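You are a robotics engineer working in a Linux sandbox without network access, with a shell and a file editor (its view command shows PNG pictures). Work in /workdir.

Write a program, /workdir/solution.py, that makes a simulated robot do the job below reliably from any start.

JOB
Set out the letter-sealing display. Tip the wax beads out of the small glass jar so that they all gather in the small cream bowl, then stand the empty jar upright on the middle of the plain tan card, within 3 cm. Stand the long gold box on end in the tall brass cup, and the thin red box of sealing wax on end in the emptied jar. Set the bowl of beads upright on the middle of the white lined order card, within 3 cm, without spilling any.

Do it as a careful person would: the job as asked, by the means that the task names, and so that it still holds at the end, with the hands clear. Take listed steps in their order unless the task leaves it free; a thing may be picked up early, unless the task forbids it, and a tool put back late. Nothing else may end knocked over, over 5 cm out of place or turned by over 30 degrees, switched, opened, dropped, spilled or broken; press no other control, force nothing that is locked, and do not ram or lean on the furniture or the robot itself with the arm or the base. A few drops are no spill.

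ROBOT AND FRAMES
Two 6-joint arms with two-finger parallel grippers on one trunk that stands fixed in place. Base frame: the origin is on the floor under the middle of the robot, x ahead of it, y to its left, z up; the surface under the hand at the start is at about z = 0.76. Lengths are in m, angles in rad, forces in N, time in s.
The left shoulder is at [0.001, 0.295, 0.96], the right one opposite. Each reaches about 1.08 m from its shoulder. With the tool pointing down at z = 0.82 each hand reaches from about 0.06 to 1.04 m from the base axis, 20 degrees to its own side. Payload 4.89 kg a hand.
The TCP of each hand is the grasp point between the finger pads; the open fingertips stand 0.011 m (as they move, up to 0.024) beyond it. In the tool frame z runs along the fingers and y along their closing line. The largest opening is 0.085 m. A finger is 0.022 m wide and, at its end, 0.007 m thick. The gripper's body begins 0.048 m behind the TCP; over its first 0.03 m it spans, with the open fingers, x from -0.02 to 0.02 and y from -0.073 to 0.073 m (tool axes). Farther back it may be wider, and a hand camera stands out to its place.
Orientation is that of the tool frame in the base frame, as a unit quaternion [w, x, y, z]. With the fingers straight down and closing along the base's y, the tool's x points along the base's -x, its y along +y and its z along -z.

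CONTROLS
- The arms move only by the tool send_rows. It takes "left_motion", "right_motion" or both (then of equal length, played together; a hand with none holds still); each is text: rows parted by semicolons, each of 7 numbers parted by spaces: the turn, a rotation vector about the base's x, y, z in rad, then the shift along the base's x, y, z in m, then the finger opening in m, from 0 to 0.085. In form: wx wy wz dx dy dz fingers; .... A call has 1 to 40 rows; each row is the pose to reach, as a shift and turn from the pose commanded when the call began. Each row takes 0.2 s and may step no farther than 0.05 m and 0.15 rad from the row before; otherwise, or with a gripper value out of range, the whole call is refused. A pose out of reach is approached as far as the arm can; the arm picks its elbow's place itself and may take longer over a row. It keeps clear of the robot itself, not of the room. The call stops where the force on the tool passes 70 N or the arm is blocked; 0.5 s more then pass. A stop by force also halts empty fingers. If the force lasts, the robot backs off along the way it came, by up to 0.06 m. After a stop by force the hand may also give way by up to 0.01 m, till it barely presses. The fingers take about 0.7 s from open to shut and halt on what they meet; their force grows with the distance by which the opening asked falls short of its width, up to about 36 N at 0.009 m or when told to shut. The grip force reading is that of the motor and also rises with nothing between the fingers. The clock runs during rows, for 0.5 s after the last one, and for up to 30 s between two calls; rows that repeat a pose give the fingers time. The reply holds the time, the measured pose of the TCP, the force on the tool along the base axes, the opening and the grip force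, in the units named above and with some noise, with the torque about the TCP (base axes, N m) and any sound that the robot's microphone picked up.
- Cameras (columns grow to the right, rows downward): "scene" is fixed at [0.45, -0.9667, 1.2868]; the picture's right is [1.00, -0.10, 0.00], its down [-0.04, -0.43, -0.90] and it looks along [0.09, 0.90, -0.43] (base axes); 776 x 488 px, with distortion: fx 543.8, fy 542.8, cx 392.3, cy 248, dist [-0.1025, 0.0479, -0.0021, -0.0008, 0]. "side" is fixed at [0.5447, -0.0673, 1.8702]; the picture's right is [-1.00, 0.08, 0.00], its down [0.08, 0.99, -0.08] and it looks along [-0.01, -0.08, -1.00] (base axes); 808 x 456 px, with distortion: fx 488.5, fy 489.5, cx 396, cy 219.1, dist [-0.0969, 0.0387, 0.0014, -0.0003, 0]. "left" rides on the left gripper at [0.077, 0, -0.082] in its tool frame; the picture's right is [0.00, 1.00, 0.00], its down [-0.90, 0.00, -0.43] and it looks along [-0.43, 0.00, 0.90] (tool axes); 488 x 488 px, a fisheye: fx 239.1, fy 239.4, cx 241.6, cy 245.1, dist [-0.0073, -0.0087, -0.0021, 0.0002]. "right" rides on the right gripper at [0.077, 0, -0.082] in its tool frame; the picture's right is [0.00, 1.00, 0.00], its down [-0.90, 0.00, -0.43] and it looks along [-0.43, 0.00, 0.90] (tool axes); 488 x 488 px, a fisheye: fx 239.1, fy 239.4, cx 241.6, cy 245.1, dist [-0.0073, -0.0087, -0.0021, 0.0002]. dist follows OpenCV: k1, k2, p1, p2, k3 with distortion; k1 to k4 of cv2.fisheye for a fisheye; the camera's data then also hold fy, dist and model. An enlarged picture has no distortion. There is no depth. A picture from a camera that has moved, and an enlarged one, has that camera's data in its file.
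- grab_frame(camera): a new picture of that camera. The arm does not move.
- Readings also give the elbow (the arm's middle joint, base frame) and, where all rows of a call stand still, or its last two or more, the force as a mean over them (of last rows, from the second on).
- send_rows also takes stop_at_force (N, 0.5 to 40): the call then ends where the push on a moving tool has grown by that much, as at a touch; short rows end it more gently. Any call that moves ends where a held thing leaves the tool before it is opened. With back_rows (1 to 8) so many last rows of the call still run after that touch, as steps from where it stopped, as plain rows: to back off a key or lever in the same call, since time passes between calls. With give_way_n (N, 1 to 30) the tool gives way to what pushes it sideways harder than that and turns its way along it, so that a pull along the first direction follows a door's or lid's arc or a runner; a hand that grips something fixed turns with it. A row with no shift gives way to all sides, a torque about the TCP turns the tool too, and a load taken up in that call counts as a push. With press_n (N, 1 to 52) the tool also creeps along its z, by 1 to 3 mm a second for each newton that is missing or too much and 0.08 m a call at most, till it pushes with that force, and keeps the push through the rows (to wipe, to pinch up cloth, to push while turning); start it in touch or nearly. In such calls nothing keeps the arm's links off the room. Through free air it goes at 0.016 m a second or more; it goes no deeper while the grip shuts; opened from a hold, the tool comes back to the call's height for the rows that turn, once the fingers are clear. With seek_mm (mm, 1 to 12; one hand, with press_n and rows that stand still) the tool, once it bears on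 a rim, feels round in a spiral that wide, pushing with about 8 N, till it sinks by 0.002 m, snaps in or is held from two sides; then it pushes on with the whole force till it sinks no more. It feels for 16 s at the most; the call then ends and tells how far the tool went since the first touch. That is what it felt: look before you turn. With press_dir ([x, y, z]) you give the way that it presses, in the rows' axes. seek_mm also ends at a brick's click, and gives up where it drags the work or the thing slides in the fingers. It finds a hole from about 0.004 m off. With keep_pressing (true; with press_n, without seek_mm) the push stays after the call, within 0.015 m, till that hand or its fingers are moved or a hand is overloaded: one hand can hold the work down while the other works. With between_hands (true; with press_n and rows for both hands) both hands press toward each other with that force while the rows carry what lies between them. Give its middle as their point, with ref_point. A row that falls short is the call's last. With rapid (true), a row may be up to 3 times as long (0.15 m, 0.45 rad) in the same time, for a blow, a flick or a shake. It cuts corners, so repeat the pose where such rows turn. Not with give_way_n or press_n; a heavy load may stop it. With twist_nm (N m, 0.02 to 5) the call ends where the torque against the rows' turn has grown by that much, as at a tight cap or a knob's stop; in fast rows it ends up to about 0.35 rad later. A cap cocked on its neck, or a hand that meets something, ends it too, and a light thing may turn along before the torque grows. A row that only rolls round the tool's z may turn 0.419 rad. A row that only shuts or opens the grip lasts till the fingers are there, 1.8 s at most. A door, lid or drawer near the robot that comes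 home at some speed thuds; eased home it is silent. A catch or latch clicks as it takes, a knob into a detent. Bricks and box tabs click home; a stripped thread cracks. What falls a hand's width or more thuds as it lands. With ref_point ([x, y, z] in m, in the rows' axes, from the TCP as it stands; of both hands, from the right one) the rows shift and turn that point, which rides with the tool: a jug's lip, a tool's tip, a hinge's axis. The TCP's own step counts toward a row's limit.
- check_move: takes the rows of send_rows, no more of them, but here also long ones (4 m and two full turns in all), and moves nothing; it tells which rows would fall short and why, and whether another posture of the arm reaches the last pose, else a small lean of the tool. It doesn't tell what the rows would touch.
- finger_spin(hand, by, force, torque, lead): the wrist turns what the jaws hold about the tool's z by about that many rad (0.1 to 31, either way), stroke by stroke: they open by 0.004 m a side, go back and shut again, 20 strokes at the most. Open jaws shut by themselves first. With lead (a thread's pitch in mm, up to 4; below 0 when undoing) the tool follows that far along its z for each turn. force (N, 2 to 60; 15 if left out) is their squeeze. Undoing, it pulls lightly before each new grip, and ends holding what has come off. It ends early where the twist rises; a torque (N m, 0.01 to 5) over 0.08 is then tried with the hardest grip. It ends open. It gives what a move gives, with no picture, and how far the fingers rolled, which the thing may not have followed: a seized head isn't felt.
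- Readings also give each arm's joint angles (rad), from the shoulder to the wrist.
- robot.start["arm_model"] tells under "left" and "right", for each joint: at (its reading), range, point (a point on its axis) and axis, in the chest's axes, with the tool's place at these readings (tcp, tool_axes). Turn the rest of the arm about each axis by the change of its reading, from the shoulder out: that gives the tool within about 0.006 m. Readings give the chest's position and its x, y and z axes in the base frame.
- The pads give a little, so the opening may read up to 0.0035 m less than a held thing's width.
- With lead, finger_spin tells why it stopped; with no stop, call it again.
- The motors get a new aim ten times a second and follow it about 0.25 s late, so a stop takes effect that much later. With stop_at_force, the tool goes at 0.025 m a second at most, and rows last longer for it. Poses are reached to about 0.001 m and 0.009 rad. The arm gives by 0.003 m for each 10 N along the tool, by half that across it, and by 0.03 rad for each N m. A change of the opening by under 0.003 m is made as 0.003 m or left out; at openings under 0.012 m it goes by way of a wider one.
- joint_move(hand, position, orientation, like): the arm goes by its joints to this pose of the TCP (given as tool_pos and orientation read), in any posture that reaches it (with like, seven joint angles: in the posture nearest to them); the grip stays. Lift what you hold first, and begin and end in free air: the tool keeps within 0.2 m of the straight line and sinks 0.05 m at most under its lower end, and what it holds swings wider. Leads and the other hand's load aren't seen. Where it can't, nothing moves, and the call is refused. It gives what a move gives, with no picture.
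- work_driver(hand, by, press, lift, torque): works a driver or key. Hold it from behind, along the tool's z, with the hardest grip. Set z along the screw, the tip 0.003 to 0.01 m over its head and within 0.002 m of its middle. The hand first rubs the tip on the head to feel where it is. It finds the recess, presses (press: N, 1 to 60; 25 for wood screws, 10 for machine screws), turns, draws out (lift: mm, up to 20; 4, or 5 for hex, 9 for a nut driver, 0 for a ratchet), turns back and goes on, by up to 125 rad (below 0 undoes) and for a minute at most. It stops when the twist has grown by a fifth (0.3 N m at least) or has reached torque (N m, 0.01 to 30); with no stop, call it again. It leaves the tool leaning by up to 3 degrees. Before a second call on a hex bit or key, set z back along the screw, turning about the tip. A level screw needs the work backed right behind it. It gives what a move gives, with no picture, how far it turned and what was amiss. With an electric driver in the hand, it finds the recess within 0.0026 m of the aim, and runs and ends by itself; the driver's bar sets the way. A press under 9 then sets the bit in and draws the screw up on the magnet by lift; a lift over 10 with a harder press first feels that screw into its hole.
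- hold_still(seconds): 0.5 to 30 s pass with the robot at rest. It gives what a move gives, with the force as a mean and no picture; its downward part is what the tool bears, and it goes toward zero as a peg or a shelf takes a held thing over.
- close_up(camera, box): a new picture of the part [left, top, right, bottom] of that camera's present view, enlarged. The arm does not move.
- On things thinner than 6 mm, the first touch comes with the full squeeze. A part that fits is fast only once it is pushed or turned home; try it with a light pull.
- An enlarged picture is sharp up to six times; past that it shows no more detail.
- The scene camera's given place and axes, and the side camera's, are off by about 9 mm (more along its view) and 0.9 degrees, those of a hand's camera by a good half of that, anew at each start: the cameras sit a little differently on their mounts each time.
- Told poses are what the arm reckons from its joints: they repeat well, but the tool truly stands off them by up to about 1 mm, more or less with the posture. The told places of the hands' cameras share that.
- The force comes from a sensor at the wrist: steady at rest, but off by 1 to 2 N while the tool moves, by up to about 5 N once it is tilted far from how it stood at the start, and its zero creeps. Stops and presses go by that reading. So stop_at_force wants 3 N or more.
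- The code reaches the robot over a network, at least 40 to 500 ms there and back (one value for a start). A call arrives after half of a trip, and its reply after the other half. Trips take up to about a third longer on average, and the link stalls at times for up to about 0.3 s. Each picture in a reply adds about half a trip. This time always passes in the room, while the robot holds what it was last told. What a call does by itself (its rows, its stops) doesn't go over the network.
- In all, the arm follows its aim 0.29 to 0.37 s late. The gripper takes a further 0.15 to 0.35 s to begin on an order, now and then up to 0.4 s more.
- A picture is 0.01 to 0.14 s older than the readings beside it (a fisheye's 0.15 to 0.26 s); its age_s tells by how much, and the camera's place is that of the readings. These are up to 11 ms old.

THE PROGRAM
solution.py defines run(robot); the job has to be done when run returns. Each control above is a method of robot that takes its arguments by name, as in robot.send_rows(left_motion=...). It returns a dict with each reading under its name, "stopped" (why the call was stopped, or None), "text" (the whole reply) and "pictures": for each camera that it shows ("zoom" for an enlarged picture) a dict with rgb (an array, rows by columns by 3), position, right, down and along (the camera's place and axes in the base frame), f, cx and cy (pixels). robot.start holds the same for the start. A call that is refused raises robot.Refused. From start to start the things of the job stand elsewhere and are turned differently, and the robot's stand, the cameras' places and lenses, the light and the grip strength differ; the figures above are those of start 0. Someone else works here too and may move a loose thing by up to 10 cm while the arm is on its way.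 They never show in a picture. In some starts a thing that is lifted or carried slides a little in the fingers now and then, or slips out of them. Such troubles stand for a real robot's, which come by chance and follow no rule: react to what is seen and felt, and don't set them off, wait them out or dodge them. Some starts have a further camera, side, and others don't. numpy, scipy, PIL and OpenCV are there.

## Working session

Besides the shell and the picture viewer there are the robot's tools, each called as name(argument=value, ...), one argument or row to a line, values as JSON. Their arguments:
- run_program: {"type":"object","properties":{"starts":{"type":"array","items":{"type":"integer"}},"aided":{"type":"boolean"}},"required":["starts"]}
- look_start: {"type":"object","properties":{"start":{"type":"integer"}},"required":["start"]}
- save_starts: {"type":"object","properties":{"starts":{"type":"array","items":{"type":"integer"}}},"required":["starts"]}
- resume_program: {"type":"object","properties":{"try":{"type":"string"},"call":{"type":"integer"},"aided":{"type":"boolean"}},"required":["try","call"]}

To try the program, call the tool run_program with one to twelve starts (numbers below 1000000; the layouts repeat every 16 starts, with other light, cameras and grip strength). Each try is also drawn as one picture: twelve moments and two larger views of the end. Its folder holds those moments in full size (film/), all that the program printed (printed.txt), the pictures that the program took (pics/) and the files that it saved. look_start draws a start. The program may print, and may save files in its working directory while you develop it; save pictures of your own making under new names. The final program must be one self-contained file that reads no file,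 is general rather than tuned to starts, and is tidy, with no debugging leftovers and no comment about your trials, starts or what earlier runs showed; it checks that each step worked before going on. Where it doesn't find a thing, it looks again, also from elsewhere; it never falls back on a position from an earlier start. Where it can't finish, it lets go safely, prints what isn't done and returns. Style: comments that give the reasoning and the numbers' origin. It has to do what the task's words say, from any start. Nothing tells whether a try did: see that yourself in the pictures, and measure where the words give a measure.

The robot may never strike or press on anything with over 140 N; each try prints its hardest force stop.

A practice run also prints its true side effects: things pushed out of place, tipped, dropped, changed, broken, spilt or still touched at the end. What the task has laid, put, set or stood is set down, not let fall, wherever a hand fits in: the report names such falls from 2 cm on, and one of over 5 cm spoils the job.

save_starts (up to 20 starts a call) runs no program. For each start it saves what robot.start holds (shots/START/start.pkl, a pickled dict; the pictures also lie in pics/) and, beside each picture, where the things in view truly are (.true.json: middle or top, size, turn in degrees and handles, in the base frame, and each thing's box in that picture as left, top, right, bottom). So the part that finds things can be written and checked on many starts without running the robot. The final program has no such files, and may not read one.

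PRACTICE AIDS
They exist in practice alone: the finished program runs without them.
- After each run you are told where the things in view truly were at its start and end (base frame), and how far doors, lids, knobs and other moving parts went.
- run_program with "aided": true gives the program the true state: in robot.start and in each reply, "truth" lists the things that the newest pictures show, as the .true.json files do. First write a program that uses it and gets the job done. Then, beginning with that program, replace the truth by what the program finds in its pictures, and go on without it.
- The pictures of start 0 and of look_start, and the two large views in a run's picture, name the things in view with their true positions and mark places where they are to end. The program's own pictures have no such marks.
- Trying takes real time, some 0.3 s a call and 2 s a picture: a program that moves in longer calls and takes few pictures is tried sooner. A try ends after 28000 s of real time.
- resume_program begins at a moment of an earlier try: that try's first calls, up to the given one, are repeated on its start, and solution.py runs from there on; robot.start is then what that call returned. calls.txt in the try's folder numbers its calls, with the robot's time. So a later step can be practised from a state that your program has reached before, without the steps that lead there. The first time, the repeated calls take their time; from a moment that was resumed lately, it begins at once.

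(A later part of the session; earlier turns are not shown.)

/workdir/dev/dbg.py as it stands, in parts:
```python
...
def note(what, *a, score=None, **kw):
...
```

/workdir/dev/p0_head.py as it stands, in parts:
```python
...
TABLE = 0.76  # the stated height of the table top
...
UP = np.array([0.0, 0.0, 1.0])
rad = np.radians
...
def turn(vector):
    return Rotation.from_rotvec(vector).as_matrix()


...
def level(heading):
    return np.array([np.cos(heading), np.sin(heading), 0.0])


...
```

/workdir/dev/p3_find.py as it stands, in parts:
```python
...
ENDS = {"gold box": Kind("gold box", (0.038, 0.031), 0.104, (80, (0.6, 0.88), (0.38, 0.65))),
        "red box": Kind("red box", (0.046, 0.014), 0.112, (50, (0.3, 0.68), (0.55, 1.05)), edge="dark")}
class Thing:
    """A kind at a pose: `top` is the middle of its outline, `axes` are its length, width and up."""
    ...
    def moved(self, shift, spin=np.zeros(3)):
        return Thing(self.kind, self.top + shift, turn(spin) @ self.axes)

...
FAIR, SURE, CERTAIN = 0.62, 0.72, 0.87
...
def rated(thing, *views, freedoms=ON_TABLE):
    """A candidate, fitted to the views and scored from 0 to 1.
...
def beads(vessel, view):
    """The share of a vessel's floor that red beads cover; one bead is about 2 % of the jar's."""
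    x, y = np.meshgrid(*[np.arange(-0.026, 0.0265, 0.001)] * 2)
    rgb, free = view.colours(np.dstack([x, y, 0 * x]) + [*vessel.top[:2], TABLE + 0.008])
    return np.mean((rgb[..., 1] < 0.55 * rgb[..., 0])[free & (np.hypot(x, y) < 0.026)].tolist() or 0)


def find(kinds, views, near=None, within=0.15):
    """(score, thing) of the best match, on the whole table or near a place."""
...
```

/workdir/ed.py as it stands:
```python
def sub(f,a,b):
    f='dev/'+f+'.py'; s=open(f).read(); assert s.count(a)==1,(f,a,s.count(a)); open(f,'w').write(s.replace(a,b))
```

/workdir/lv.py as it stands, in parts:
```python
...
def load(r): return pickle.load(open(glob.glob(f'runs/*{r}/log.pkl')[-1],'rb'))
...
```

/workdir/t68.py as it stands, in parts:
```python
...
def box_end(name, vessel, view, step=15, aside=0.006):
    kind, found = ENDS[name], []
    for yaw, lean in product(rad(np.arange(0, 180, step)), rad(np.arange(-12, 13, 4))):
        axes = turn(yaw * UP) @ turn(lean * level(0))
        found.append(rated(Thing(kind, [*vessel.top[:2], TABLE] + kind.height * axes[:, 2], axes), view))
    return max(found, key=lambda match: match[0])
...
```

```bash
cd /workdir && cat dev/p3_find.py
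```

```text
# ---------------------------------------------------------------- finding things

class Kind:
    """What a thing looks like from above: the outline of its top, that top's height and its colour.

    size is (radius,) for a rim or (length, width) for a flat top. A thin rim shows as a bright line,
    any other outline as the edge of a bright or a dark patch. tint holds the least red level and the ranges
    of green/red and of blue/green, wide enough for glare and for what is left of a camera's cast.
    """

    def __init__(self, name, size, height, tint, edge="bright", inked=False, border=0.0):
        self.name, self.size, self.height, self.tint = name, size, height, tint
        self.inked, self.border = inked, border
        self.thin, self.sign = edge == "line", -1 if edge == "dark" else 1
        self.round, self.solid = len(size) == 1, height > 0.005
        if self.round:
            self.normals = np.array([level(a) for a in np.linspace(0, 2 * np.pi, 96, endpoint=False)])
            self.outline = size[0] * self.normals
            self.sides = np.arange(96) // 24
        else:
            rows = []
            for side in range(4):
                out, along = level(side * np.pi / 2), level((side + 1) * np.pi / 2)
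                half = size[1 - side % 2] / 2 - 0.002
                rows += [(*(out * size[side % 2] / 2 + along * s), *out, side)
                         for s in np.linspace(-half, half, int(8 + 2 * half / 0.005))]
            self.outline, self.normals, self.sides = np.split(np.array(rows), [3, 6], axis=1)
            self.sides = self.sides.ravel()
        # A vessel's colour is read near its rim, clear of what it may hold; a card's near its border,
        # which tells it from a smaller one.
        scales = (0.78, 0.84, 0.9) if self.round else (0.15, 0.3, 0.45, 0.6, 0.72) if self.solid else (0.5, 0.9, 0.93)
        self.inside = np.array([self.outline * scale for scale in scales])


def tinted(rgb, tint):
    """0 to 1: how well each colour suits a tint."""
    least, green, blue = tint
    r, g, b = (rgb[..., k] + 1 for k in range(3))
    within = lambda x, span: np.clip(1 - np.maximum(span[0] - x, x - span[1]) / 0.07, 0, 1)
    return np.clip((r - 0.7 * least) / (0.3 * least), 0, 1) * within(g / r, green) * within(b / g, blue)


# Sizes and tints are the things' own, as the hands' cameras measure them; the cards are 5 x 3 inches and A6.
JAR = Kind("glass jar", (0.0305,), 0.085, (1, (0.0, 1.1), (0.6, 1.15)), edge="line")
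# Through the mouth of the empty jar, its foot shows as a second ring.
EMPTY_JAR = Kind(JAR.name, JAR.size, JAR.height, JAR.tint, edge="line")
EMPTY_JAR.outline = np.vstack([JAR.outline, 0.0295 * JAR.normals - 0.083 * UP])
EMPTY_JAR.normals = np.vstack([JAR.normals, JAR.normals])
BOWL = Kind("cream bowl", (0.0555,), 0.049, (120, (0.76, 1.02), (0.68, 0.98)))
CUP = Kind("brass cup", (0.0426,), 0.099, (25, (0.42, 0.68), (0.0, 0.42)), edge="line")
TAN_CARD = Kind("tan card", (0.127, 0.076), 0.001, (150, (0.74, 1.0), (0.64, 0.87)))
ORDER_CARD = Kind("order card", (0.148, 0.105), 0.001, (170, (0.88, 1.1), (0.9, 1.08)), inked=True)
# A box may lie on either of its long faces.
GOLD_BOX = [Kind("gold box", (0.1, width), height, (110, (0.67, 0.88), (0.42, 0.63)))
            for width, height in ((0.038, 0.031), (0.031, 0.038))]
RED_BOX = [Kind("red box", (0.108, 0.014), 0.046, (70, (0.2, 0.5), (0.55, 1.05)), border=0.0019),
           Kind("red box", (0.108, 0.046), 0.014, (50, (0.4, 0.62), (0.55, 1.05)), inked=True)]
# Their colours once the faces in the shade count too.
ANY_FACE = {"gold box": (35, (0.68, 0.9), (0.25, 0.58)), "red box": (25, (0.15, 0.56), (0.5, 1.15))}
# What shows of a box that stands in its vessel.
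ENDS = {"gold box": Kind("gold box", (0.038, 0.031), 0.104, (80, (0.6, 0.88), (0.38, 0.65))),
        "red box": Kind("red box", (0.046, 0.014), 0.112, (50, (0.3, 0.68), (0.55, 1.05)), edge="dark")}


class Thing:
    """A kind at a pose: `top` is the middle of its outline, `axes` are its length, width and up."""

    def __init__(self, kind, top, axes=np.eye(3)):
        self.kind, self.top, self.axes = kind, np.array(top, float), axes

    def world(self, points):
        return points @ self.axes.T + self.top

    def moved(self, shift, spin=np.zeros(3)):
        return Thing(self.kind, self.top + shift, turn(spin) @ self.axes)

    def swung(self, pivot, spin):
        lever = self.top - pivot
        return self.moved(turn(spin) @ lever - lever, spin)

    def grounded(self):
        """The same thing, let down on the table."""
        middle = self.top - self.kind.height / 2 * self.axes[:, 2]
        yaw = np.arctan2(-self.axes[0, 1], self.axes[1, 1])
        return Thing(self.kind, [*middle[:2], TABLE + self.kind.height], turn(yaw * UP))

    def carried(self, p, R):
        """From the tool frame to the base frame, with the tool at (p, R)."""
        return Thing(self.kind, R @ self.top + p, R @ self.axes)

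    def in_hand(self, p, R):
        return self.carried(-R.T @ p, R.T)

    def apart(self, other):
        """The most that a point of the outline lies off the other one's, whichever way round."""
        gaps = norm(self.world(self.kind.outline)[:, None] - other.world(other.kind.outline), axis=-1)
        ends = abs(self.axes[:, 0] @ other.axes[:, 1]) * self.kind.size[0] / 2
        coarse = gaps.min(1).max() - 0.003
        return max(norm(self.top - other.top), coarse, 0 if self.kind.round else ends)

    def tool_pose(self, load):
        """Where the tool has to be for its load to lie here."""
        R = self.axes @ load.axes.T
        return self.top - R @ load.top, R

    def balls(self, spacing=0.008, radius=0.003):
        """Balls on its outside, at most `spacing` apart."""
        kind = self.kind
        span = lambda size: np.linspace(-size / 2, size / 2, int(size / spacing) + 2)
        depths = span(kind.height) + kind.height / 2
        if kind.round:
            ring = kind.outline[::max(1, int(spacing * 15 / kind.size[0]))]
            # The bowl is close to a half ball, the other vessels are cylinders.
            scales = np.sqrt(1 - (depths / 0.056) ** 2) if kind is BOWL else np.ones(len(depths))
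            points = np.vstack([ring * scale - depth * UP for depth, scale in zip(depths, scales)])
        else:
            points = np.stack(np.meshgrid(span(kind.size[0]), span(kind.size[1]), -depths), -1).reshape(-1, 3)
        return np.column_stack([self.world(points), np.full(len(points), radius)])

    def beside(self, points):
        """How far points lie outside its outline, seen along its up axis."""
        own = abs((points - self.top) @ self.axes)
        if self.kind.round:
            return np.hypot(own[..., 0], own[..., 1]) - self.kind.size[0]
        return outside(own[..., 0] - self.kind.size[0] / 2, own[..., 1] - self.kind.size[1] / 2)

    def gap(self, points):
        half = self.kind.height / 2
        return outside(self.beside(points), abs((points - self.top) @ self.axes[:, 2] + half) - half)


def brightness(rgb):
    """Red and green tell all these things from the table; the root evens out bright and dim light."""
    return np.sqrt(0.6 * rgb[..., 0] + 0.4 * rgb[..., 1] + 4)


def edge_fields(kind, grey):
    """Unit-size edge directions, and the weights with which an outline of given normals reads them."""
    grey = cv2.GaussianBlur(grey, (0, 0), 0.8)
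    slope = lambda image, axis: np.gradient(image, axis=axis)
    gx, gy = slope(grey, 0), slope(grey, 1)
    if kind.thin:
        fields = -np.dstack([slope(gx, 0), np.sqrt(2, dtype=np.float32) * slope(gx, 1), slope(gy, 1)])
        return fields / np.sqrt((fields ** 2).sum(2, keepdims=True) + 0.1 ** 2)
    fields = -kind.sign * np.dstack([gx, gy])
    return fields / np.sqrt((fields ** 2).sum(2, keepdims=True) + 0.3 ** 2)


def candidates(kind, views, grid, count):
    """The places where a kind's outline and colour best match the views, all redrawn at its height."""
    z = TABLE + kind.height
    total, weight = 0, 0
    for view in views:
        rgb, free = view.plan(grid, z)
        # A view counts less the more it looks from the side, where a thing's flanks blur its outline.
        share = cv2.erode(free.astype(np.float32), np.ones((5, 5))) / (
            1 + (grid.distance(view.eye) / (0.7 * float(view.eye[2] - z))) ** 4)
        total = total + np.dstack([edge_fields(kind, brightness(rgb)), tinted(rgb, kind.tint)]) * share[..., None]
        weight = weight + share
    layers = cv2.split((total / (weight + 0.03)[..., None]).astype(np.float32))
    reach = int(norm(kind.outline, axis=1).max() / grid.cell) + 2

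    def summed(layer, points, values):
        kernel = np.zeros((2 * reach + 1,) * 2, np.float32)
        np.add.at(kernel, tuple(np.rint(points[:, :2] / grid.cell).astype(int).T + reach), values / len(points))
        return cv2.filter2D(layer, -1, kernel, borderType=cv2.BORDER_CONSTANT)

    best, yaws = np.full(grid.shape, -9.0), np.zeros(grid.shape)
    for yaw in [0.0] if kind.round else rad(np.arange(0, 180, 4)):
        R = turn(yaw * UP)
        nx, ny = (kind.normals @ R.T).T[:2]
        reads = [nx * nx, np.sqrt(2) * nx * ny, ny * ny] if kind.thin else [nx, ny]
        score = sum(summed(layer, kind.outline @ R.T, read) for layer, read in zip(layers, reads))
        score += 0.4 * summed(layers[-1], kind.inside.reshape(-1, 3) @ R.T, 1.0)
        yaws[score > best], best = yaw, np.maximum(score, best)
    found = []
    for _ in range(count):
        cell = np.unravel_index(best.argmax(), grid.shape)
        found.append(Thing(kind, [*grid.xy[cell], z], turn(yaws[cell] * UP)))
        best[grid.distance(grid.xy[cell]) < 0.015] = -9
    return found


def edges(thing, view, reach):
    """Search across the outline for its edge: its pixels and normals, and where it is in view and clear."""
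    kind, step = thing.kind, 0.00025
    points, normals = thing.world(kind.outline), kind.normals @ thing.axes.T
    width = max(norm(thing.top - view.eye) / view.focal[0], 0.0005)
    gap = int(round((max(1.5 * width, 0.002 if kind is CUP else 0.003) if kind.thin else 1.3 * width) / step))
    count = int(reach / step)
    offsets = np.arange(-count - gap, count + gap + 1) * step
    rgb, free = view.colours(points[:, None] + offsets[:, None] * normals[:, None])
    rgb = np.dstack([brightness(rgb), np.sqrt(rgb + 4)])
    rgb = cv2.GaussianBlur(rgb, (0, 0), sigmaX=0.5 * width / step, sigmaY=0.5)
    inner, here, outer = rgb[:, :-2 * gap], rgb[:, gap:-gap], rgb[:, 2 * gap:]
    if kind.thin:
        # Over a glaring card a glass rim only stands out in blue; against white paper the cup's is just a step.
        answer = (here - 0.5 * (inner + outer) - 0.25 * abs(inner - outer))[..., [0, 3]].mean(-1)
        if kind is CUP:
            answer = np.maximum(answer, 0.2 * (outer - inner)[..., 0])
    else:
        # Against glare or white paper the step goes the other way, or is one of colour; it counts for half.
        answer = np.maximum(kind.sign * (inner - outer)[..., 0], 0.5 * abs(inner - outer).max(-1))
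    offsets = offsets[gap:-gap]
    pick = (answer * (1 - 0.4 * (offsets / reach) ** 2)).argmax(1)
    peak = answer[np.arange(len(points)), pick]
    # The middle of the peak, to less than a step.
    near = np.clip(answer - 0.7 * peak[:, None], 1e-9, None) * (abs(offsets - offsets[pick, None]) < 0.0015)
    spots = points + ((near @ offsets) / near.sum(1))[:, None] * normals
    pixels = view.pixel(spots)
    tangent = view.pixel(spots + 0.001 * np.cross(thing.axes[:, 2], normals)) - pixels
    across = tangent[:, ::-1] * [1, -1] / norm(tangent, axis=1, keepdims=True)
    seen = free.all(1)
    return pixels, across, seen, seen & (peak > (0.15 if kind.thin else 0.5))


# A freedom is a shift and a turn, of the size by which a fit may well be off at its start.
ON_TABLE = np.array([(0.004, 0, 0, 0, 0, 0), (0, 0.004, 0, 0, 0, 0), (0, 0, 0, 0, 0, 0.07)])
# Scores of a match. A thing in clear view scores over 0.9; its look-alikes about 0.6, and at most 0.85.
FAIR, SURE, CERTAIN = 0.62, 0.72, 0.87


def fit(thing, *views, freedoms=ON_TABLE):
    """Pull the outline onto the edges in the views; also tells which points are in view, and which on an edge."""
    kind, x = thing.kind, np.zeros(len(freedoms))
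    metres = np.repeat([norm(thing.top - view.eye) / view.focal[0] for view in views], len(kind.outline))
    at = lambda x: thing.moved(*np.split(x @ freedoms, 2))
    drawn = lambda points: np.vstack([view.pixel(points) for view in views])
    for reach in (0.005, 0.0025, 0.002):
        pixels, across, seen, sharp = map(np.concatenate, zip(*[edges(at(x), view, reach) for view in views]))
        misses = lambda x: ((drawn(at(x).world(kind.outline)) - pixels) * across).sum(1) * metres
        slopes = np.column_stack([misses(x + 0.1 * unit) - misses(x) for unit in np.eye(len(x))]) / 0.1
        for _ in range(5):
            # Edges share their errors with their neighbours, so each counts as good to only 2 mm.
            weights = sharp / (1 + (4 * misses(x) / reach) ** 2) / 0.002 ** 2
            x = x - np.linalg.solve(slopes.T * weights @ slopes + np.eye(len(x)), slopes.T * weights @ misses(x) + x)
    # Bright things bloom by about a pixel; the bowl is hand-made and a millimetre out of round.
    return at(x), seen, sharp & (abs(misses(x)) < 0.0008 + 0.6 * metres + (0.001 if kind is BOWL else 0))


def shares(kind, seen, hit):
    """For each side or quarter of an outline that is in view, how much of it lies on an edge."""
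    quarters = [np.resize(kind.sides, len(seen)) == k for k in range(4)]
    return [hit[quarter].sum() / seen[quarter].sum() for quarter in quarters if seen[quarter].sum() >= 4]


def rated(thing, *views, freedoms=ON_TABLE):
    """A candidate, fitted to the views and scored from 0 to 1.

    The score is the share of the outline that lies on an edge, with extra weight on its worst quarter,
    lowered where the colours in and around it are wrong.
    """
    kind = thing.kind
    thing, seen, hit = fit(thing, *views, freedoms=freedoms)
    colours = lambda points: map(np.concatenate, zip(*[view.colours(thing.world(points)) for view in views]))
    sides, (inside, free) = shares(kind, seen, hit), colours(kind.inside)
    if len(sides) < 3 or free.sum() < 20:
        return 0.0, thing
    score = (0.6 * np.mean(sides) + 0.4 * min(sides)) * (0.6 + 0.1 * len(sides))
    score *= min(1.0, 0.4 + seen.mean()) * (0.2 + 0.8 * min(1.0, tinted(inside, kind.tint)[free].mean() / 0.6))
    if not kind.thin:
        # Where the same colour goes on beyond the outline, this is part of something larger.
        beyond, _ = colours((kind.outline + 0.005 * kind.normals)[None])
        alike = norm(beyond.reshape(-1, 3) / np.median(inside[free], axis=0).clip(20) - 1, axis=1) < 0.35
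        score *= 1 - 0.8 * max(0.0, (alike & seen).sum() / seen.sum() - 0.1)
    return score * (inked(thing, views) if kind.inked else 1.0), thing


def track(thing, view):
    """The thing, if a view bears out that it is still where it was; part of its outline is enough for that."""
    fitted, seen, hit = fit(thing, view)
    #DBG
    track.last = (seen.mean(), hit.sum() / max(seen.sum(), 1), fitted.apart(thing))
    #END
    # The long sides of a box would still fit if it had been moved along them; its ends would not.
    sides = [] if thing.kind.round else shares(thing.kind, seen, hit)
    fits = seen.mean() > 0.3 and hit.sum() > 0.7 * seen.sum() and min(sides, default=1) > 0.4
    return fitted if fits and fitted.apart(thing) < 0.007 else None


def inked(thing, views):
    """1 for a face with writing on it, 0.3 for a blank one, such as a plain card or a block of wood."""
    x, y = np.meshgrid(*[np.arange(-half, half, 0.001) for half in np.array(thing.kind.size) / 2 - 0.008])
    written = []
    for view in views:
        rgb, free = view.colours(thing.world(np.dstack([x, y, 0 * x])))
        rgb, free = cv2.GaussianBlur(rgb, (0, 0), 1.0), cv2.erode(free.astype(np.uint8), np.ones((15, 15))) > 0
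        if thing.kind is ORDER_CARD:
            # Rules and ink are thin, and darker than the paper.
            grey = rgb.mean(2)
            marks, enough = grey < 0.95 * cv2.morphologyEx(grey, cv2.MORPH_CLOSE, np.ones((11, 11))), 0.01
        else:
            # Gold letters cover about a quarter of the red box's face, and are yellower; wood grain is not.
            yellow = (rgb[..., 1] + 1) / (rgb[..., 0] + 1)
            marks, enough = yellow > np.median(yellow) + 0.06, 0.12
        written += [min(1.0, (marks & free).mean() / enough)] if free.any() else []
    return 0.3 + 0.7 * np.median(written or 0)


def beads(vessel, view):
    """The share of a vessel's floor that red beads cover; one bead is about 2 % of the jar's."""
    x, y = np.meshgrid(*[np.arange(-0.026, 0.0265, 0.001)] * 2)
    rgb, free = view.colours(np.dstack([x, y, 0 * x]) + [*vessel.top[:2], TABLE + 0.008])
    return np.mean((rgb[..., 1] < 0.55 * rgb[..., 0])[free & (np.hypot(x, y) < 0.026)].tolist() or 0)


def find(kinds, views, near=None, within=0.15):
    """(score, thing) of the best match, on the whole table or near a place."""
    # The whole table is what the arms reach; near a place, 0.08 is half the largest outline.
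    grid = Grid((0.12, -0.62), (1.16, 0.56), 0.002) if near is None else \
        Grid(near[:2] - within - 0.08, near[:2] + within + 0.08, 0.002)
    found = []
    for kind in kinds:
        for thing in candidates(kind, views, grid, 7):
            found.append((0.0, thing))
            if near is None or norm(thing.top[:2] - near[:2]) < within:
                showing = [v for v in views if v.colours(thing.world(kind.outline)[None])[1].mean() > 0.4]
                showing.sort(key=lambda v: norm(v.eye[:2] - thing.top[:2]))
                # In one view a larger, lower block can pass for a box; in several at once it can't.
                groups = [showing[:n + 2] if kind.name in ENDS else [view] for n, view in enumerate(showing[:3])]
                found += [rated(thing, *group) for group in groups]
    #DBG
    find.all = sorted(found, key=lambda match: -match[0])
    #END
    return max(found, key=lambda match: match[0])


def fallen(kinds, views, near):
    """(score, thing) for a box that may lie anyhow near a place, on top of other things too.

    In all the views at once, its silhouette has to part its colour from the rest.
    """
    kind, masks = kinds[0], [copy(view) for view in views]
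    for mask in masks:
        mask.rgb = tinted(cv2.GaussianBlur(mask.rgb, (0, 0), 1), ANY_FACE[kind.name])
    # Points along the twelve edges, and for each the two faces that meet there. A border isn't of that colour.
    half, rows = np.append(kind.size, kind.height) / 2 - kind.border / 2, []
    for axis, signs in product(range(3), product((-1, 1), repeat=2)):
        steps = np.linspace(-1, 1, 2 * int(half[axis] / 0.009) + 3)[1::2]
        rows += [(np.insert(np.array(signs, float), axis, step) * half, np.insert(signs, axis, 0)) for step in steps]
    spots, faces = np.swapaxes(rows, 0, 1)

    def worth(middles, turns, margin):
        axes, total, count = turns.as_matrix(), 0, 20
        rings = [(spots + out * faces) @ np.swapaxes(axes, 1, 2) + middles[:, None] for out in (-margin, margin)]
        for mask in masks:
            (inner, _), (outer, free) = (mask.colours(ring) for ring in rings)
            # An edge is part of the silhouette when just one of its two faces is in sight.
            rim = free & ((((mask.eye - middles)[:, None] @ axes) * faces > half).sum(-1) == 1)
            total, count = total + (rim * (inner - outer)).sum(1), count + rim.sum(1)
        return total / count

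    # Many tries start where all views show that colour and climb by ever smaller random steps; the best go on.
    dice = np.random.default_rng(0)
    places = dice.uniform([*near[:2] - 0.2, TABLE], [*near[:2] + 0.2, TABLE + 0.1], (200, 500, 3))
    votes = sum(np.where(free, tint, 0.3) for tint, free in (mask.colours(places) for mask in masks))
    middles = dice.permutation(places.reshape(-1, 3)[np.argsort(-votes, axis=None)[:1500]])[:600]
    turns = Rotation.from_euler("xyz", dice.uniform(-1, 1, (len(middles), 3)) * [np.pi, 0.8, np.pi])
    for keep, size, margin, rounds in ((600, 1, 0.006, 40), (150, 0.5, 0.004, 100), (16, 0.15, 0.002, 200)):
        best = worth(middles, turns, margin)
        order = np.argsort(-best)[:keep]
        middles, turns, best = middles[order], turns[order], best[order]
        for step in np.geomspace(size, size / 4, rounds):
            steps = step * dice.normal(size=(keep, 6)) * (dice.random((keep, 6)) < 0.4)
            tried = middles + 0.015 * steps[:, :3], turns * Rotation.from_rotvec(steps[:, 3:] * [0.7, 0.35, 0.35])
            value = worth(*tried, margin)
            better = np.nonzero(value > best)[0]
            middles[better], turns[better], best[better] = tried[0][better], tried[1][better], value[better]
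    found = [refined(kinds, middle, axes, views) for middle, axes in zip(middles, turns.as_matrix())]
    #DBG
    fallen.all = sorted(found, key=lambda match: -match[0])
    #END
    return max(found, key=lambda match: match[0])


def refined(kinds, middle, axes, views):
    """(score, thing) for a box that lies about so; the edges of its uppermost face give the last millimetres."""
    rolls = [axes @ turn(quarter * np.pi / 2 * level(0)) for quarter in range(4)]
    quarter = np.argmax([axes[2, 2] for axes in rolls])
    kind, axes = kinds[quarter % 2], rolls[quarter]
    face = box = Thing(kind, middle + kind.height / 2 * axes[:, 2], axes)
    if abs(axes[2, 0]) > 0.9:
        up, wide = np.sign(axes[2, 0]) * axes[:, 0], axes[:, 1 if kind.size[1] > kind.height else 2]
        face = Thing(ENDS[kind.name], middle + kind.size[0] / 2 * up, np.column_stack([wide, cross(up, wide), up]))
    # The narrower a face is, the less its edges tell of its slope that way.
    slopes = np.minimum(40 * np.array(face.kind.size[::-1]) ** 2, 0.07)
    freedoms = block_diag(0.004 * np.eye(3), (face.axes * [*slopes, 0.07]).T)
    score, fitted = rated(fit(face, *views, freedoms=freedoms)[0], *views, freedoms=freedoms)
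    return score, box.in_hand(face.top, face.axes).carried(fitted.top, fitted.axes)


# ---------------------------------------------------------------- how a load lies in the fingers

def stripe(box, view, panel):
    """Measure a held box's upper face in a view: on the red box, the panel inside the gold border.

    The view is redrawn on the plane of `box`, in which the face, about `panel` wide, need no longer lie.
    Returns the places along that plane where the face comes out of the fingers and where it ends, and
    its widths there; None if no such stripe shows.
    """
    length, width = box.kind.size
    cell, half = width / 140, 105
    along, across = np.arange(-length / 2, length / 2 + 0.025, 0.0004), np.arange(-half, half + 1) * cell
    x, y = np.meshgrid(along, across, indexing="ij")
    rgb, free = view.colours(box.world(np.dstack([x, y, 0 * x])))
    first = np.nonzero(~free[:, 25:-25].all(1) & (along < 0.02))[0].max(initial=0) + 1
    along, rows = along[first:], np.arange(len(along) - first)
    gap = max(2, int(round(1.2 * norm(box.top - view.eye) / view.focal[0] / cell)))
    root = cv2.GaussianBlur(np.sqrt(rgb[first:] + 4), (0, 0), sigmaX=gap / 3, sigmaY=1)
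    step = norm(np.roll(root, gap, 1) - np.roll(root, -gap, 1), axis=-1)
    # Sheen changes the colour smoothly, so the face's sides are the first sharp steps out from its middle.
    sides = np.array([step[:, half::-1], step[:, half:]])
    crossed = np.maximum.accumulate(np.pad(sides, ((0, 0), (0, 0), (2 * gap + 1, 0))), axis=2)[..., :half + 1]
    # Creases in the gold box's foil are steps too, but weaker ones than its sides.
    edge = sides / (sides + 1.5) / (1 + (crossed / np.maximum(2.5, 0 if box.kind.border else sides)) ** 2)
    # Try all pairs of straight sides: the face may be from a third farther off to a fifth nearer.
    ends = np.array(list(product(*[np.arange(least, 1.25, 0.012) for least in (0.68, 0.5)])))
    scale = ends[:, :1] + (ends[:, 1:] - ends[:, :1]) * rows / rows[-1]
    signs, foot, best = np.array([-1, 1])[:, None, None], (view.eye - box.top) @ box.axes[:, 1], -np.inf
    for offset in np.linspace(-0.002, 0.002, 11):
        tried = np.rint((scale * panel / 2 + signs * (offset + foot * (1 - scale))) / cell).astype(int).clip(0, half)
        left, right = edge[0, rows, tried[0]], edge[1, rows, tried[1]]
        runs = np.cumsum(left + right + np.minimum(left, right) - 0.7, axis=1)
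        if runs.max() > best:
            k = runs.max(1).argmax()
            best, run, columns = runs.max(), runs[k], tried[:, k]
    # It ends where the sides end and the colour down the middle first jumps; a border makes two jumps in 2 mm.
    middle = np.median(root[:, half - 25:half + 26], axis=1)
    jump = np.pad(norm(middle[4:] - middle[:-4], axis=1), 2)
    passed = np.maximum.accumulate(np.pad(jump, (9, 0)))[:-9]
    last = np.argmax(run + 30 * jump ** 2 / (jump ** 2 + 1) - 30 * passed ** 2 / (passed ** 2 + 16))
    if last < 30 or run[last] < 0.1 * last:
        return None
    last += np.argmax(jump[last - 9:last + 3] > 0.4 * jump[last]) - 9
    last += np.argmax(np.diff(jump[last:], append=0) < 0)
    # The sides to less than a cell, and the straight lines through them.
    window = (columns[..., None] + np.arange(-gap - 1, gap + 2)).clip(0, half)[:, :last - 5]
    peaks = np.take_along_axis(sides[:, :last - 5], window, 2)
    near = np.clip(peaks - 0.6 * peaks.max(2, keepdims=True), 1e-9, None)
    places = (near * window).sum(2) / near.sum(2)
    trust = np.take_along_axis(edge[:, :last - 5], np.rint(places[..., None]).astype(int), 2)[..., 0]
    miss, widths = places - columns[:, :last - 5], 0
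    for side in (0, 1):
        for _ in range(4):
            line = np.polyfit(rows[:last - 5], places[side], 1, w=trust[side] / (1 + (miss[side] / 1.5) ** 2) + 1e-6)
            miss[side] = places[side] - np.polyval(line, rows[:last - 5])
        widths = widths + cell * np.polyval(line, [0, last])
    #DBG
    stripe.last = (rgb[first:], last, run[last] / last, [(-places[0] * cell, trust[0]), (places[1] * cell, trust[1])], across)
    #END
    return along[[0, last]], widths


def from_stripe(box, view, places, widths, panel):
    """Where a box lies that shows as this stripe: each end is as much farther off as it looks too narrow."""
    near, far = (view.eye + (box.world(np.array([place, 0, 0])) - view.eye) * panel / width
                 for place, width in zip(places, widths))
    side = box.axes[:, 1]
    length = far - near - ((far - near) @ side) * side
    length /= norm(length)
    top = far - (box.kind.size[0] - box.kind.size[1] + panel) / 2 * length
    return Thing(box.kind, top - ((top - box.top) @ side) * side, np.column_stack([length, side, cross(length, side)]))


def settled(vessel, view, empty):
    """A held vessel as a view shows it. It can only have slid, most likely down, and turned between the pads."""
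    x, y, z = view.tool_axes.T
    freedoms = np.array([(*0.004 * x, 0, 0, 0), (*0.004 * z, 0, 0, 0), (0, 0, 0, *0.04 * y)])
    rings, fits = Thing(EMPTY_JAR, vessel.top, vessel.axes) if empty else vessel, []
    # The rim alone hardly tells a turn; but a full vessel hangs plumb by its weight.
    for drop, angle in product((0, 0.007, 0.014, 0.021), np.linspace(-0.48, 0.48, 13) if empty else [0]):
        fitted, seen, hit = fit(rings.swung(view.tool_at, angle * y).moved(-drop * UP), view, freedoms=freedoms)
        # Of fits that are about as good, the one with the least change wins.
        change = norm(fitted.top - vessel.top) + 0.1 * norm(fitted.axes[:, 2] - vessel.axes[:, 2])
        fits.append((hit.sum() - 500 * change, hit.sum() > max(30, 0.6 * seen.sum()), fitted))
    _, sure, fitted = max(fits, key=lambda found: found[0])
    return Thing(vessel.kind, fitted.top, fitted.axes) if sure else vessel
```

```bash
cd /workdir && cat t68.py; echo ------; cat t69.py; echo -----; cat t70.py; echo ----; cat ed.py; sed -n 285,340p dev/p5_job.py
```

```text
from t67 import *
import time
def box_end(name, vessel, view, step=15, aside=0.006):
    kind, found = ENDS[name], []
    for yaw, lean in product(rad(np.arange(0, 180, step)), rad(np.arange(-12, 13, 4))):
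        axes = turn(yaw * UP) @ turn(lean * level(0))
        found.append(rated(Thing(kind, [*vessel.top[:2], TABLE] + kind.height * axes[:, 2], axes), view))
    return max(found, key=lambda match: match[0])
if __name__=='__main__':
  import lv
  L=lv.load('033_start211')
  for n in (222,226,230): V[1000+n]=lv.view_of([e for e in L if e['n']==n and e['what']=='end'][0])
  ims=[]
  for n,v in V.items():
    s0,jar=find([JAR],[v],np.array([.5,.08,.845] if n<1000 else [.55,-.02,.845]),.03)
    t0=time.time(); s,t=box_end('red box',jar,v); t1=time.time()
    th,seen,hit=fit(t,v)
    print(n,'end %.2f %.1fs'%(s,t1-t0),np.round(1000*(t.top-jar.top)),np.round(shares(t.kind,seen,hit),2))
    u=v.pixel(jar.top).astype(int); k=3
    im=cv2.resize(v.rgb.clip(0,255)[max(u[1]-60,0):max(u[1]-60,0)+116,u[0]-58:u[0]+58,::-1].astype(np.uint8),None,fx=k,fy=k,interpolation=cv2.INTER_CUBIC)
    for p,h in zip(v.pixel(t.world(t.kind.outline)),hit): cv2.circle(im,tuple(((p-[u[0]-58,max(u[1]-60,0)]+.5)*k).astype(int)),1,(0,255,0) if h else (255,0,255),-1)
    cv2.putText(im,str(n),(2,14),0,0.5,(0,255,255),1); ims.append(im)
  ims.append(0*im); cv2.imwrite('v/a.png',np.vstack([np.hstack(ims[i:i+5]) for i in (0,5,10)]))
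------
from lv import *
def ends(name, vessel, view):
    kind, found = ENDS[name], []
    for yaw, lean, along in product(rad(np.arange(0, 180, 15)), rad(np.arange(-12, 13, 4)), (0,-0.005,0.005,-0.012,0.012)):
        axes = turn(yaw * UP) @ turn(lean * level(0))
        found.append((along,rated(Thing(kind, [*vessel.top[:2], TABLE] + axes @ [along, 0, kind.height], axes), view)[0]))
    return [max(s for a,s in found if abs(a)<=m) for m in (0,.005,.012)]
def poured(f):
    for l in open(f[:-3]+'txt'):
        if 'beads jar' in l: return int(l[1:].split()[0])
    return 9999
R=[]
for f in sorted(glob.glob('runs/02[5689]*/log.pkl')+glob.glob('runs/03[0234]*/log.pkl'))[int(sys.argv[1])::2]:
    L=pickle.load(open(f,'rb')); first={n:min([e['n'] for e in L if e['what']=='end' and e['name']==n],default=9999) for n in ENDS}
    E={(e['n'],e['name']) for e in L if e['what']=='end'}; n0=poured(f)
    for e in L:
        if e['what']=='spot' and e['name'] in ('jar','cup') and e['score']>.7:
            t=unser(e['thing']); v=view_of(e); box='red box' if e['name']=='jar' else 'gold box'
            full=(e['n'],box) in E
            if not full and (e['n']<n0 or e['n']>=first[box] or norm(v.eye[:2]-t.top[:2])>.13 or v.colours(t.world(t.kind.outline)[None])[1].mean()<.9 or v.eye[2]<TABLE+.2): continue
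            if any(x['what']=='held' and x['n']==e['n'] for x in L): continue
            R.append((box,full,find([ENDS[box]],[v],t.top,.03)[0],*ends(box,t,v),f[5:17],e['n']))
    # the empty cup in seek views
    cup=[e for e in L if e['what']=='spot' and e['name']=='cup' and e['score']>.9]
    for e in L:
        if cup and e['what']=='seek' and e['n']<first['gold box']:
            v=view_of(e); t=track(unser(cup[0]['thing']),v)
            if t is not None and norm(v.eye[:2]-t.top[:2])<.15: R.append(('gold box',False,find([ENDS['gold box']],[v],t.top,.03)[0],*ends('gold box',t,v),f[5:17],e['n']))
pickle.dump(R,open('t69_%s.pkl'%sys.argv[1],'wb'))
-----
import pickle,numpy as np
R=pickle.load(open('/workdir/t69_0.pkl','rb'))+pickle.load(open('/workdir/t69_1.pkl','rb'))
for box in ('red box','gold box'):
    for full in (True,False):
        x=sorted([r for r in R if r[:2]==(box,full)],key=lambda r:r[4]*(1 if full else -1)); print(box,full,len(x),np.round(np.median([r[2:6] for r in x],0),2) if x else '')
        for r in x[:14 if box=='gold box' and full else 7]: print('   %.2f %.2f %.2f %.2f'%r[2:6],*r[6:])
----
def sub(f,a,b):
    f='dev/'+f+'.py'; s=open(f).read(); assert s.count(a)==1,(f,a,s.count(a)); open(f,'w').write(s.replace(a,b))

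    def to_pour(self, arm, grip):
        cost, heading = self.best_pour(self.space(arm, "jar", "bowl"), grip.load)
        cost += self.to_stand("jar", "tan card")(arm, grip)[0]
        return cost, pouring(grip.load, self.things["bowl"], heading, [0])[0]

    def best_shift(self, arm, neighbour):
        """The best short, straight way for a held box to where it and its neighbour have room for a finger."""
        box, space, spaces = self.things[self.held], self.space(arm), [self.space(each) for each in self.arms]
        body, usual = box.balls(0.01, 0)[:, :3], box_grips(box.kind, [0.008], (22, 32, 43), [0.007], [0.023])
        options = [(np.inf, np.zeros(3))]
        for heading, far in product(HEADINGS, (0.007, 0.012, 0.018, 0.025, 0.035, 0.05)):
            shift = far * level(heading)
            apart = neighbour.gap(body + shift).min()
            if apart > 0.021 and min(space.room(body + s * shift).min() for s in (0.5, 1)) > -0.002:
                now = space.risk([(arm.p + shift, arm.R)], hand_balls(arm.grip.release))
                later = min(each.risk(grip.poses(spun.moved(shift)), hand_balls(grip.opening))
                            for each, grip, spun in product(spaces, usual, spins(box)))
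                tight = np.exp(-space.room(body + shift).min() / 0.004) + 2 * np.exp((0.021 - apart) / 0.005)
                options.append((now / 2 + min(later, 20) + tight + 5 * far, shift))
        return cheapest(options)[1]

    def best_rest(self, arm):
        """The best pose for setting the load down again, within 25 mm of where it was taken from.

        A box that has swung down in the fingers can't be laid flat; it is set on its far edge.
        """
        origin, space, balls = self.things[self.held], self.space(arm), hand_balls(arm.grip.release)
        body, options = origin.balls(0.01, 0)[:, :3], []
        edge = origin.world(np.array([origin.kind.size[0] / 2, 0, -origin.kind.height]))
        for heading, far in [(0, 0), *product(HEADINGS[::3], (0.007, 0.015, 0.025))]:
            shift = far * level(heading)
            tight = 3 * np.exp(-space.room(body + shift).min() / 0.004)
            for tilt in rad([0] if origin.kind.round else [0, 15, 30, 45, 60]):
                p, R = origin.swung(edge, tilt * origin.axes[:, 1]).moved(shift).tool_pose(arm.load)
                risk = space.risk([(p, R), (p + 0.05 * UP, R)], balls)
                options.append((min(risk, 100) + tight + 20 * far + 8 * tilt, (p, R)))
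        return cheapest(options)[1]

    # ---- handling

    def take(self, name, grasp):
        """Grasp a thing. It or a neighbour may be moved meanwhile, so look again at each stop on the way in."""
        cost, arm, grip, thing = grasp
        #DBG
        note("grasp", name, cost, arm, grip, thing)
        #END
        if cost == np.inf:
            self.lost.add(name)
            raise Trouble(f"there is no room to take the {name}")
        self.things[name] = thing
        self.missed.append((grip.poses(thing)[0][0], grip.opening))
        self.travel(arm, grip.poses(thing)[0])
        arm.fingers(grip.opening)
        for stop, pace in ((1, dict(speed=0.06)), (2, dict(speed=0.02, stop_at_force=4))):
            view = arm.look()
```

```bash
cd /workdir && python - <<'E'
import pickle,numpy as np
R=pickle.load(open('/workdir/t69_0.pkl','rb'))+pickle.load(open('/workdir/t69_1.pkl','rb'))
for box in ('red box','gold box'):
    for full in (True,False):
        x=sorted([r for r in R if r[:2]==(box,full)],key=lambda r:max(r[2],r[3])*(1 if full else -1)); print(box,full,len(x))
        for r in x[:10]: print('   %.2f %.2f %.2f %.2f'%r[2:6],*r[6:])
E
grep -n "TROUBLE\|end \|seek" runs/029_start174/log.txt | head -40
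```

```text
red box True 158
   0.44 0.49 0.89 0.89 033_start211 222
   0.38 0.66 0.73 0.73 033_start211 226
   0.67 0.67 0.73 0.74 033_start210 201
   0.61 0.67 0.83 0.83 026_start140 240
   0.78 0.78 1.00 1.00 025_start136 238
   0.77 0.78 0.89 0.89 032_start196 250
   0.78 0.73 1.00 1.00 026_start146 198
   0.78 0.78 0.83 0.83 034_start220 202
   0.78 0.79 0.89 0.89 033_start207 184
   0.83 0.53 0.53 0.64 025_start130 198
red box False 98
   0.28 0.30 0.39 0.39 029_start175 112
   0.00 0.27 0.34 0.34 029_start175 104
   0.21 0.22 0.27 0.33 029_start175 109
   0.00 0.12 0.12 0.12 032_start197 107
   0.00 0.11 0.12 0.15 033_start205 104
   0.00 0.11 0.11 0.11 032_start195 105
   0.00 0.10 0.10 0.12 026_start149 106
   0.00 0.10 0.12 0.12 032_start203 105
   0.00 0.10 0.11 0.12 030_start189 104
   0.00 0.10 0.10 0.13 033_start213 107
gold box True 176
   0.09 0.12 0.13 0.15 030_start188 240
   0.08 0.13 0.15 0.17 030_start188 282
   0.10 0.19 0.19 0.19 030_start188 261
   0.19 0.21 0.21 0.21 030_start184 204
   0.22 0.16 0.26 0.26 030_start184 200
   0.37 0.33 0.34 0.37 030_start188 257
   0.37 0.24 0.31 0.31 030_start188 278
   0.32 0.38 0.38 0.38 030_start188 236
   0.96 0.96 0.96 0.96 026_start147 138
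   1.00 1.00 1.00 1.00 025_start128 142
gold box False 55
   1.00 1.00 1.00 1.00 029_start174 132
   1.00 1.00 1.00 1.00 029_start174 135
   1.00 1.00 1.00 1.00 029_start174 138
   1.00 1.00 1.00 1.00 029_start174 148
   1.00 1.00 1.00 1.00 029_start174 180
   1.00 1.00 1.00 1.00 029_start174 183
   0.92 1.00 1.00 1.00 029_start174 189
   1.00 1.00 1.00 1.00 029_start174 195
   1.00 1.00 1.00 1.00 029_start174 201
   1.00 1.00 1.00 1.00 029_start174 209
58:#124 t270 TROUBLE the left arm stopped: the held thing left the tool (made up)
62:#132 t286 seek gold box [ 0.9374 -0.0239  0.779 ] err[-1.6 8.1 -35.0] tilt 90 s0.30
63:#135 t292 seek gold box [0.9499 0.097  0.7755] err[10.9 129.0 -38.5] tilt 90 s0.76
64:#138 t298 seek gold box [0.9397 0.0947 0.7755] err[0.7 126.7 -38.5] tilt 90 s0.67
65:#141 t304 seek gold box [0.9397 0.0947 0.7755] err[0.7 126.7 -38.5] tilt 90 s0.67
66:#144 t310 seek gold box [0.9434 0.0955 0.779 ] err[4.4 127.5 -35.0] tilt 90 s0.69
67:#148 t325 seek gold box [0.93   0.0935 0.779 ] err[-9.0 125.5 -35.0] tilt 90 s0.73
68:#152 t339 seek gold box [0.93   0.0935 0.779 ] err[-9.0 125.5 -35.0] tilt 90 s0.73
69:#155 t347 seek gold box [0.93   0.0935 0.779 ] err[-9.0 125.5 -35.0] tilt 90 s0.73
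70:#158 t355 seek gold box [0.93   0.0935 0.779 ] err[-9.0 125.5 -35.0] tilt 90 s0.73
71:#161 t365 seek gold box [0.93   0.0935 0.779 ] err[-9.0 125.5 -35.0] tilt 90 s0.73
72:#164 t374 seek gold box [0.93   0.0935 0.779 ] err[-9.0 125.5 -35.0] tilt 90 s0.73
73:#167 t382 seek gold box [0.93   0.0935 0.779 ] err[-9.0 125.5 -35.0] tilt 90 s0.73
74:#170 t392 seek gold box [0.93   0.0935 0.779 ] err[-9.0 125.5 -35.0] tilt 90 s0.73
75:#173 t400 seek gold box [0.93   0.0935 0.779 ] err[-9.0 125.5 -35.0] tilt 90 s0.73
76:#177 t417 seek gold box [0.93   0.0935 0.779 ] err[-9.0 125.5 -35.0] tilt 90 s0.73
77:#177 t417 TROUBLE the gold box isn't to be seen
78:#180 t425 seek gold box [0.9256 0.0879 0.779 ] err[-13.4 119.9 -35.0] tilt 90 s0.66
79:#183 t430 seek gold box [0.9423 0.0962 0.7755] err[3.3 128.2 -38.5] tilt 90 s0.76
80:#186 t436 seek gold box [0.9423 0.0962 0.7755] err[3.3 128.2 -38.5] tilt 90 s0.76
81:#189 t442 seek gold box [0.9423 0.0962 0.7755] err[3.3 128.2 -38.5] tilt 90 s0.76
82:#192 t448 seek gold box [0.9426 0.0962 0.7755] err[3.6 128.2 -38.5] tilt 90 s0.79
83:#195 t454 seek gold box [0.9426 0.0962 0.7755] err[3.6 128.2 -38.5] tilt 90 s0.79
85:#195 t454 TROUBLE there is no room to take the gold box
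86:#198 t460 seek gold box [0.9308 0.0979 0.779 ] err[-8.2 129.9 -35.0] tilt 90 s0.55
87:#201 t465 seek gold box [0.9302 0.0999 0.779 ] err[-8.8 131.9 -35.0] tilt 90 s0.78
90:#205 t480 TROUBLE the gold box isn't where it was
91:#209 t486 seek gold box [ 0.9557 -0.0705  0.779 ] err[16.7 -38.5 -35.0] tilt 90 s0.45
92:#212 t492 seek gold box [0.9295 0.0998 0.779 ] err[-9.5 131.8 -35.0] tilt 90 s0.64
93:#215 t497 seek gold box [0.9295 0.1    0.779 ] err[-9.5 132.0 -35.0] tilt 90 s0.64
94:#218 t503 seek gold box [0.9295 0.1    0.779 ] err[-9.5 132.0 -35.0] tilt 90 s0.64
95:#221 t510 seek gold box [0.9295 0.1    0.779 ] err[-9.5 132.0 -35.0] tilt 90 s0.64
96:#224 t515 seek gold box [0.9309 0.1055 0.779 ] err[-8.1 137.5 -35.0] tilt 90 s0.65
97:#228 t527 seek gold box [0.9309 0.1054 0.779 ] err[-8.1 137.4 -35.0] tilt 90 s0.65
98:#231 t535 seek gold box [0.9309 0.1054 0.779 ] err[-8.1 137.4 -35.0] tilt 90 s0.65
99:#234 t544 seek gold box [0.9309 0.1054 0.779 ] err[-8.1 137.4 -35.0] tilt 90 s0.65
100:#237 t554 seek gold box [0.9309 0.1054 0.779 ] err[-8.1 137.4 -35.0] tilt 90 s0.65
101:#240 t563 seek gold box [0.9309 0.1054 0.779 ] err[-8.1 137.4 -35.0] tilt 90 s0.65
102:#243 t572 seek gold box [0.9309 0.1054 0.779 ] err[-8.1 137.4 -35.0] tilt 90 s0.65
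103:#246 t583 seek gold box [0.9309 0.1054 0.779 ] err[-8.1 137.4 -35.0] tilt 90 s0.65
```

```bash
cd /workdir && python - <<'E'
from ed import sub
sub('p3_find','''def fallen(kinds, views, near):
''','''def box_end(kind, vessel, view):
    """(score, thing) for the upper end of a box that stands in a vessel.

    The rim runs close to that end's edges and may lead the search astray; then every turn of the box is
    tried, with every lean that the jar allows: 12 degrees sideways, 5 mm along the end.
    """
    found, foot = [find([kind], [view], vessel.top, 0.03)], np.append(vessel.top[:2], TABLE)
    if found[0][0] < SURE:
        for yaw, lean, along in product(rad(np.arange(0, 180, 15)), rad(np.arange(-12, 13, 4)), (-0.005, 0, 0.005)):
            axes = turn(yaw * UP) @ turn(lean * level(0))
            found.append(rated(Thing(kind, foot + axes @ [along, 0, kind.height], axes), view))
    return max(found, key=lambda match: match[0])


def fallen(kinds, views, near):
''')
sub('p5_job','''            score, end = find([ENDS[other]], [view], self.things[vessel].top, 0.03)
            if 0.3 < score < 0.5:
                # The jar's rim runs close to the box's short edges and may catch the fit; start again beside it.
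                score = max(rated(end.moved(shift * end.axes[:, 0]), view)[0] for shift in (-0.004, 0.004))
            #DBG
            note("end", other, None, view, score=score)
            #END
            if score < 0.5:
''','''            score, end = box_end(ENDS[other], self.things[vessel], view)
            #DBG
            note("end", other, None, view, score=score)
            #END
            # An empty vessel scores under 0.4.
            if score < 0.5:
''')
sub('p5_job','''        if vessel == "jar" and not self.contents(vessel) and beads(self.things[vessel], view) > 0.008:
            self.poured = False
''','''        if vessel == "jar" and self.just_poured:
            self.poured, self.just_poured = beads(self.things[vessel], view) < 0.008, False
''')
sub('p5_job','''        self.poured = False

    def contents''','''        self.poured = False
        self.just_poured = False  # the jar has still to be looked into, for beads that stayed behind

    def contents''')
sub('p5_job','''        arm.trail = []
        self.poured = True
''','''        arm.trail = []
        self.poured = self.just_poured = True
''')
E
grep -n "poured" dev/*.py; cat t67.py
```

```text
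dev/inj.py:29:            what = job.held + (' empty' if job.held == 'jar' and job.poured else '')
dev/p5_job.py:39:        self.poured = False
dev/p5_job.py:40:        self.just_poured = False  # the jar has still to be looked into, for beads that stayed behind
dev/p5_job.py:218:            load = settled(load, view, empty=self.held == "jar" and self.poured and not self.contents("jar"))
dev/p5_job.py:463:            later = self.to_stand(name, target) if self.poured else self.to_pour
dev/p5_job.py:497:        self.poured = self.just_poured = True
dev/p5_job.py:546:        if vessel == "jar" and self.just_poured:
dev/p5_job.py:547:            self.poured, self.just_poured = beads(self.things[vessel], view) < 0.008, False
dev/p5_job.py:570:            return (self.poured and name != self.held and not self.lost & {name, target}
dev/p5_job.py:586:            if not self.poured:
dev/p5_job.py:612:                    self.lost.add(STEPS[name] if self.poured else "bowl")
dev/p5_job.py:640:        left = ([] if job.poured else ["beads to bowl"]) + [f"{name} to {target}" for name, target in job.undone()]
dev/resume.py:22:    job.poured = True; job.things['jar'] = Thing(JAR, job.things['tan card'].top + JAR.height * UP)
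from t51 import *
folder='035_start231'; views=surveyed(folder); ms=pickle.load(open('runs/%s/mounts2.pkl'%folder,'rb'))
st = pickle.load(open('/workdir/shots/%d/start.pkl' % (231 % 16), 'rb')); arm=Job(Fk(st)).arms[0]
def pic(n):
    f='runs/%s/pics/%03d_right.json'%(folder,n); p=json.load(open(f)); p['rgb']=cv2.imread(f[:-4]+'png')[...,::-1]; return p
cast=colour_cast(View(pic(0),arm.camera,np.zeros(6),OPEN)); print(cast)
V={n:View(pic(n),arm.camera,ms['right'],OPEN,cast) for n in (231,274,278,283,287,291,345,350,358,362,366)}
if __name__=='__main__':
  ims=[]
  for n,v in V.items():
    s0,jar=find([JAR],[v],np.array([.5,.08,.845]),.03)
    s,t=find([ENDS['red box']],[v],jar.top,.03)
    th,seen,hit=fit(t,v); c=v.colours(t.world(t.kind.inside))[0]
    print(n,'jar %.2f'%s0,'end %.2f'%s,[round(float(rated(t.moved(d*t.axes[:,0]),v)[0]),2) for d in (-.004,.004)],np.round(1000*(t.top-jar.top)),np.round(shares(t.kind,seen,hit),2),'%.2f'%tinted(c,t.kind.tint).mean(),np.median(c,axis=(0,1)).round(),'beads %.2f'%beads(jar,v))
    u=v.pixel(jar.top).astype(int); k=3
    im=cv2.resize(v.rgb.clip(0,255)[max(u[1]-70,0):max(u[1]-70,0)+140,u[0]-70:u[0]+70,::-1].astype(np.uint8),None,fx=k,fy=k,interpolation=cv2.INTER_CUBIC)
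    for p,h in zip(v.pixel(t.world(t.kind.outline)),hit): cv2.circle(im,tuple(((p-[u[0]-70,max(u[1]-70,0)]+.5)*k).astype(int)),1,(0,255,0) if h else (255,0,255),-1)
    cv2.putText(im,str(n),(2,14),0,0.5,(0,255,255),1); ims.append(im)
  ims.append(0*im); cv2.imwrite('v/a.png',np.vstack([np.hstack(ims[i:i+4]) for i in (0,4,8)]))
```

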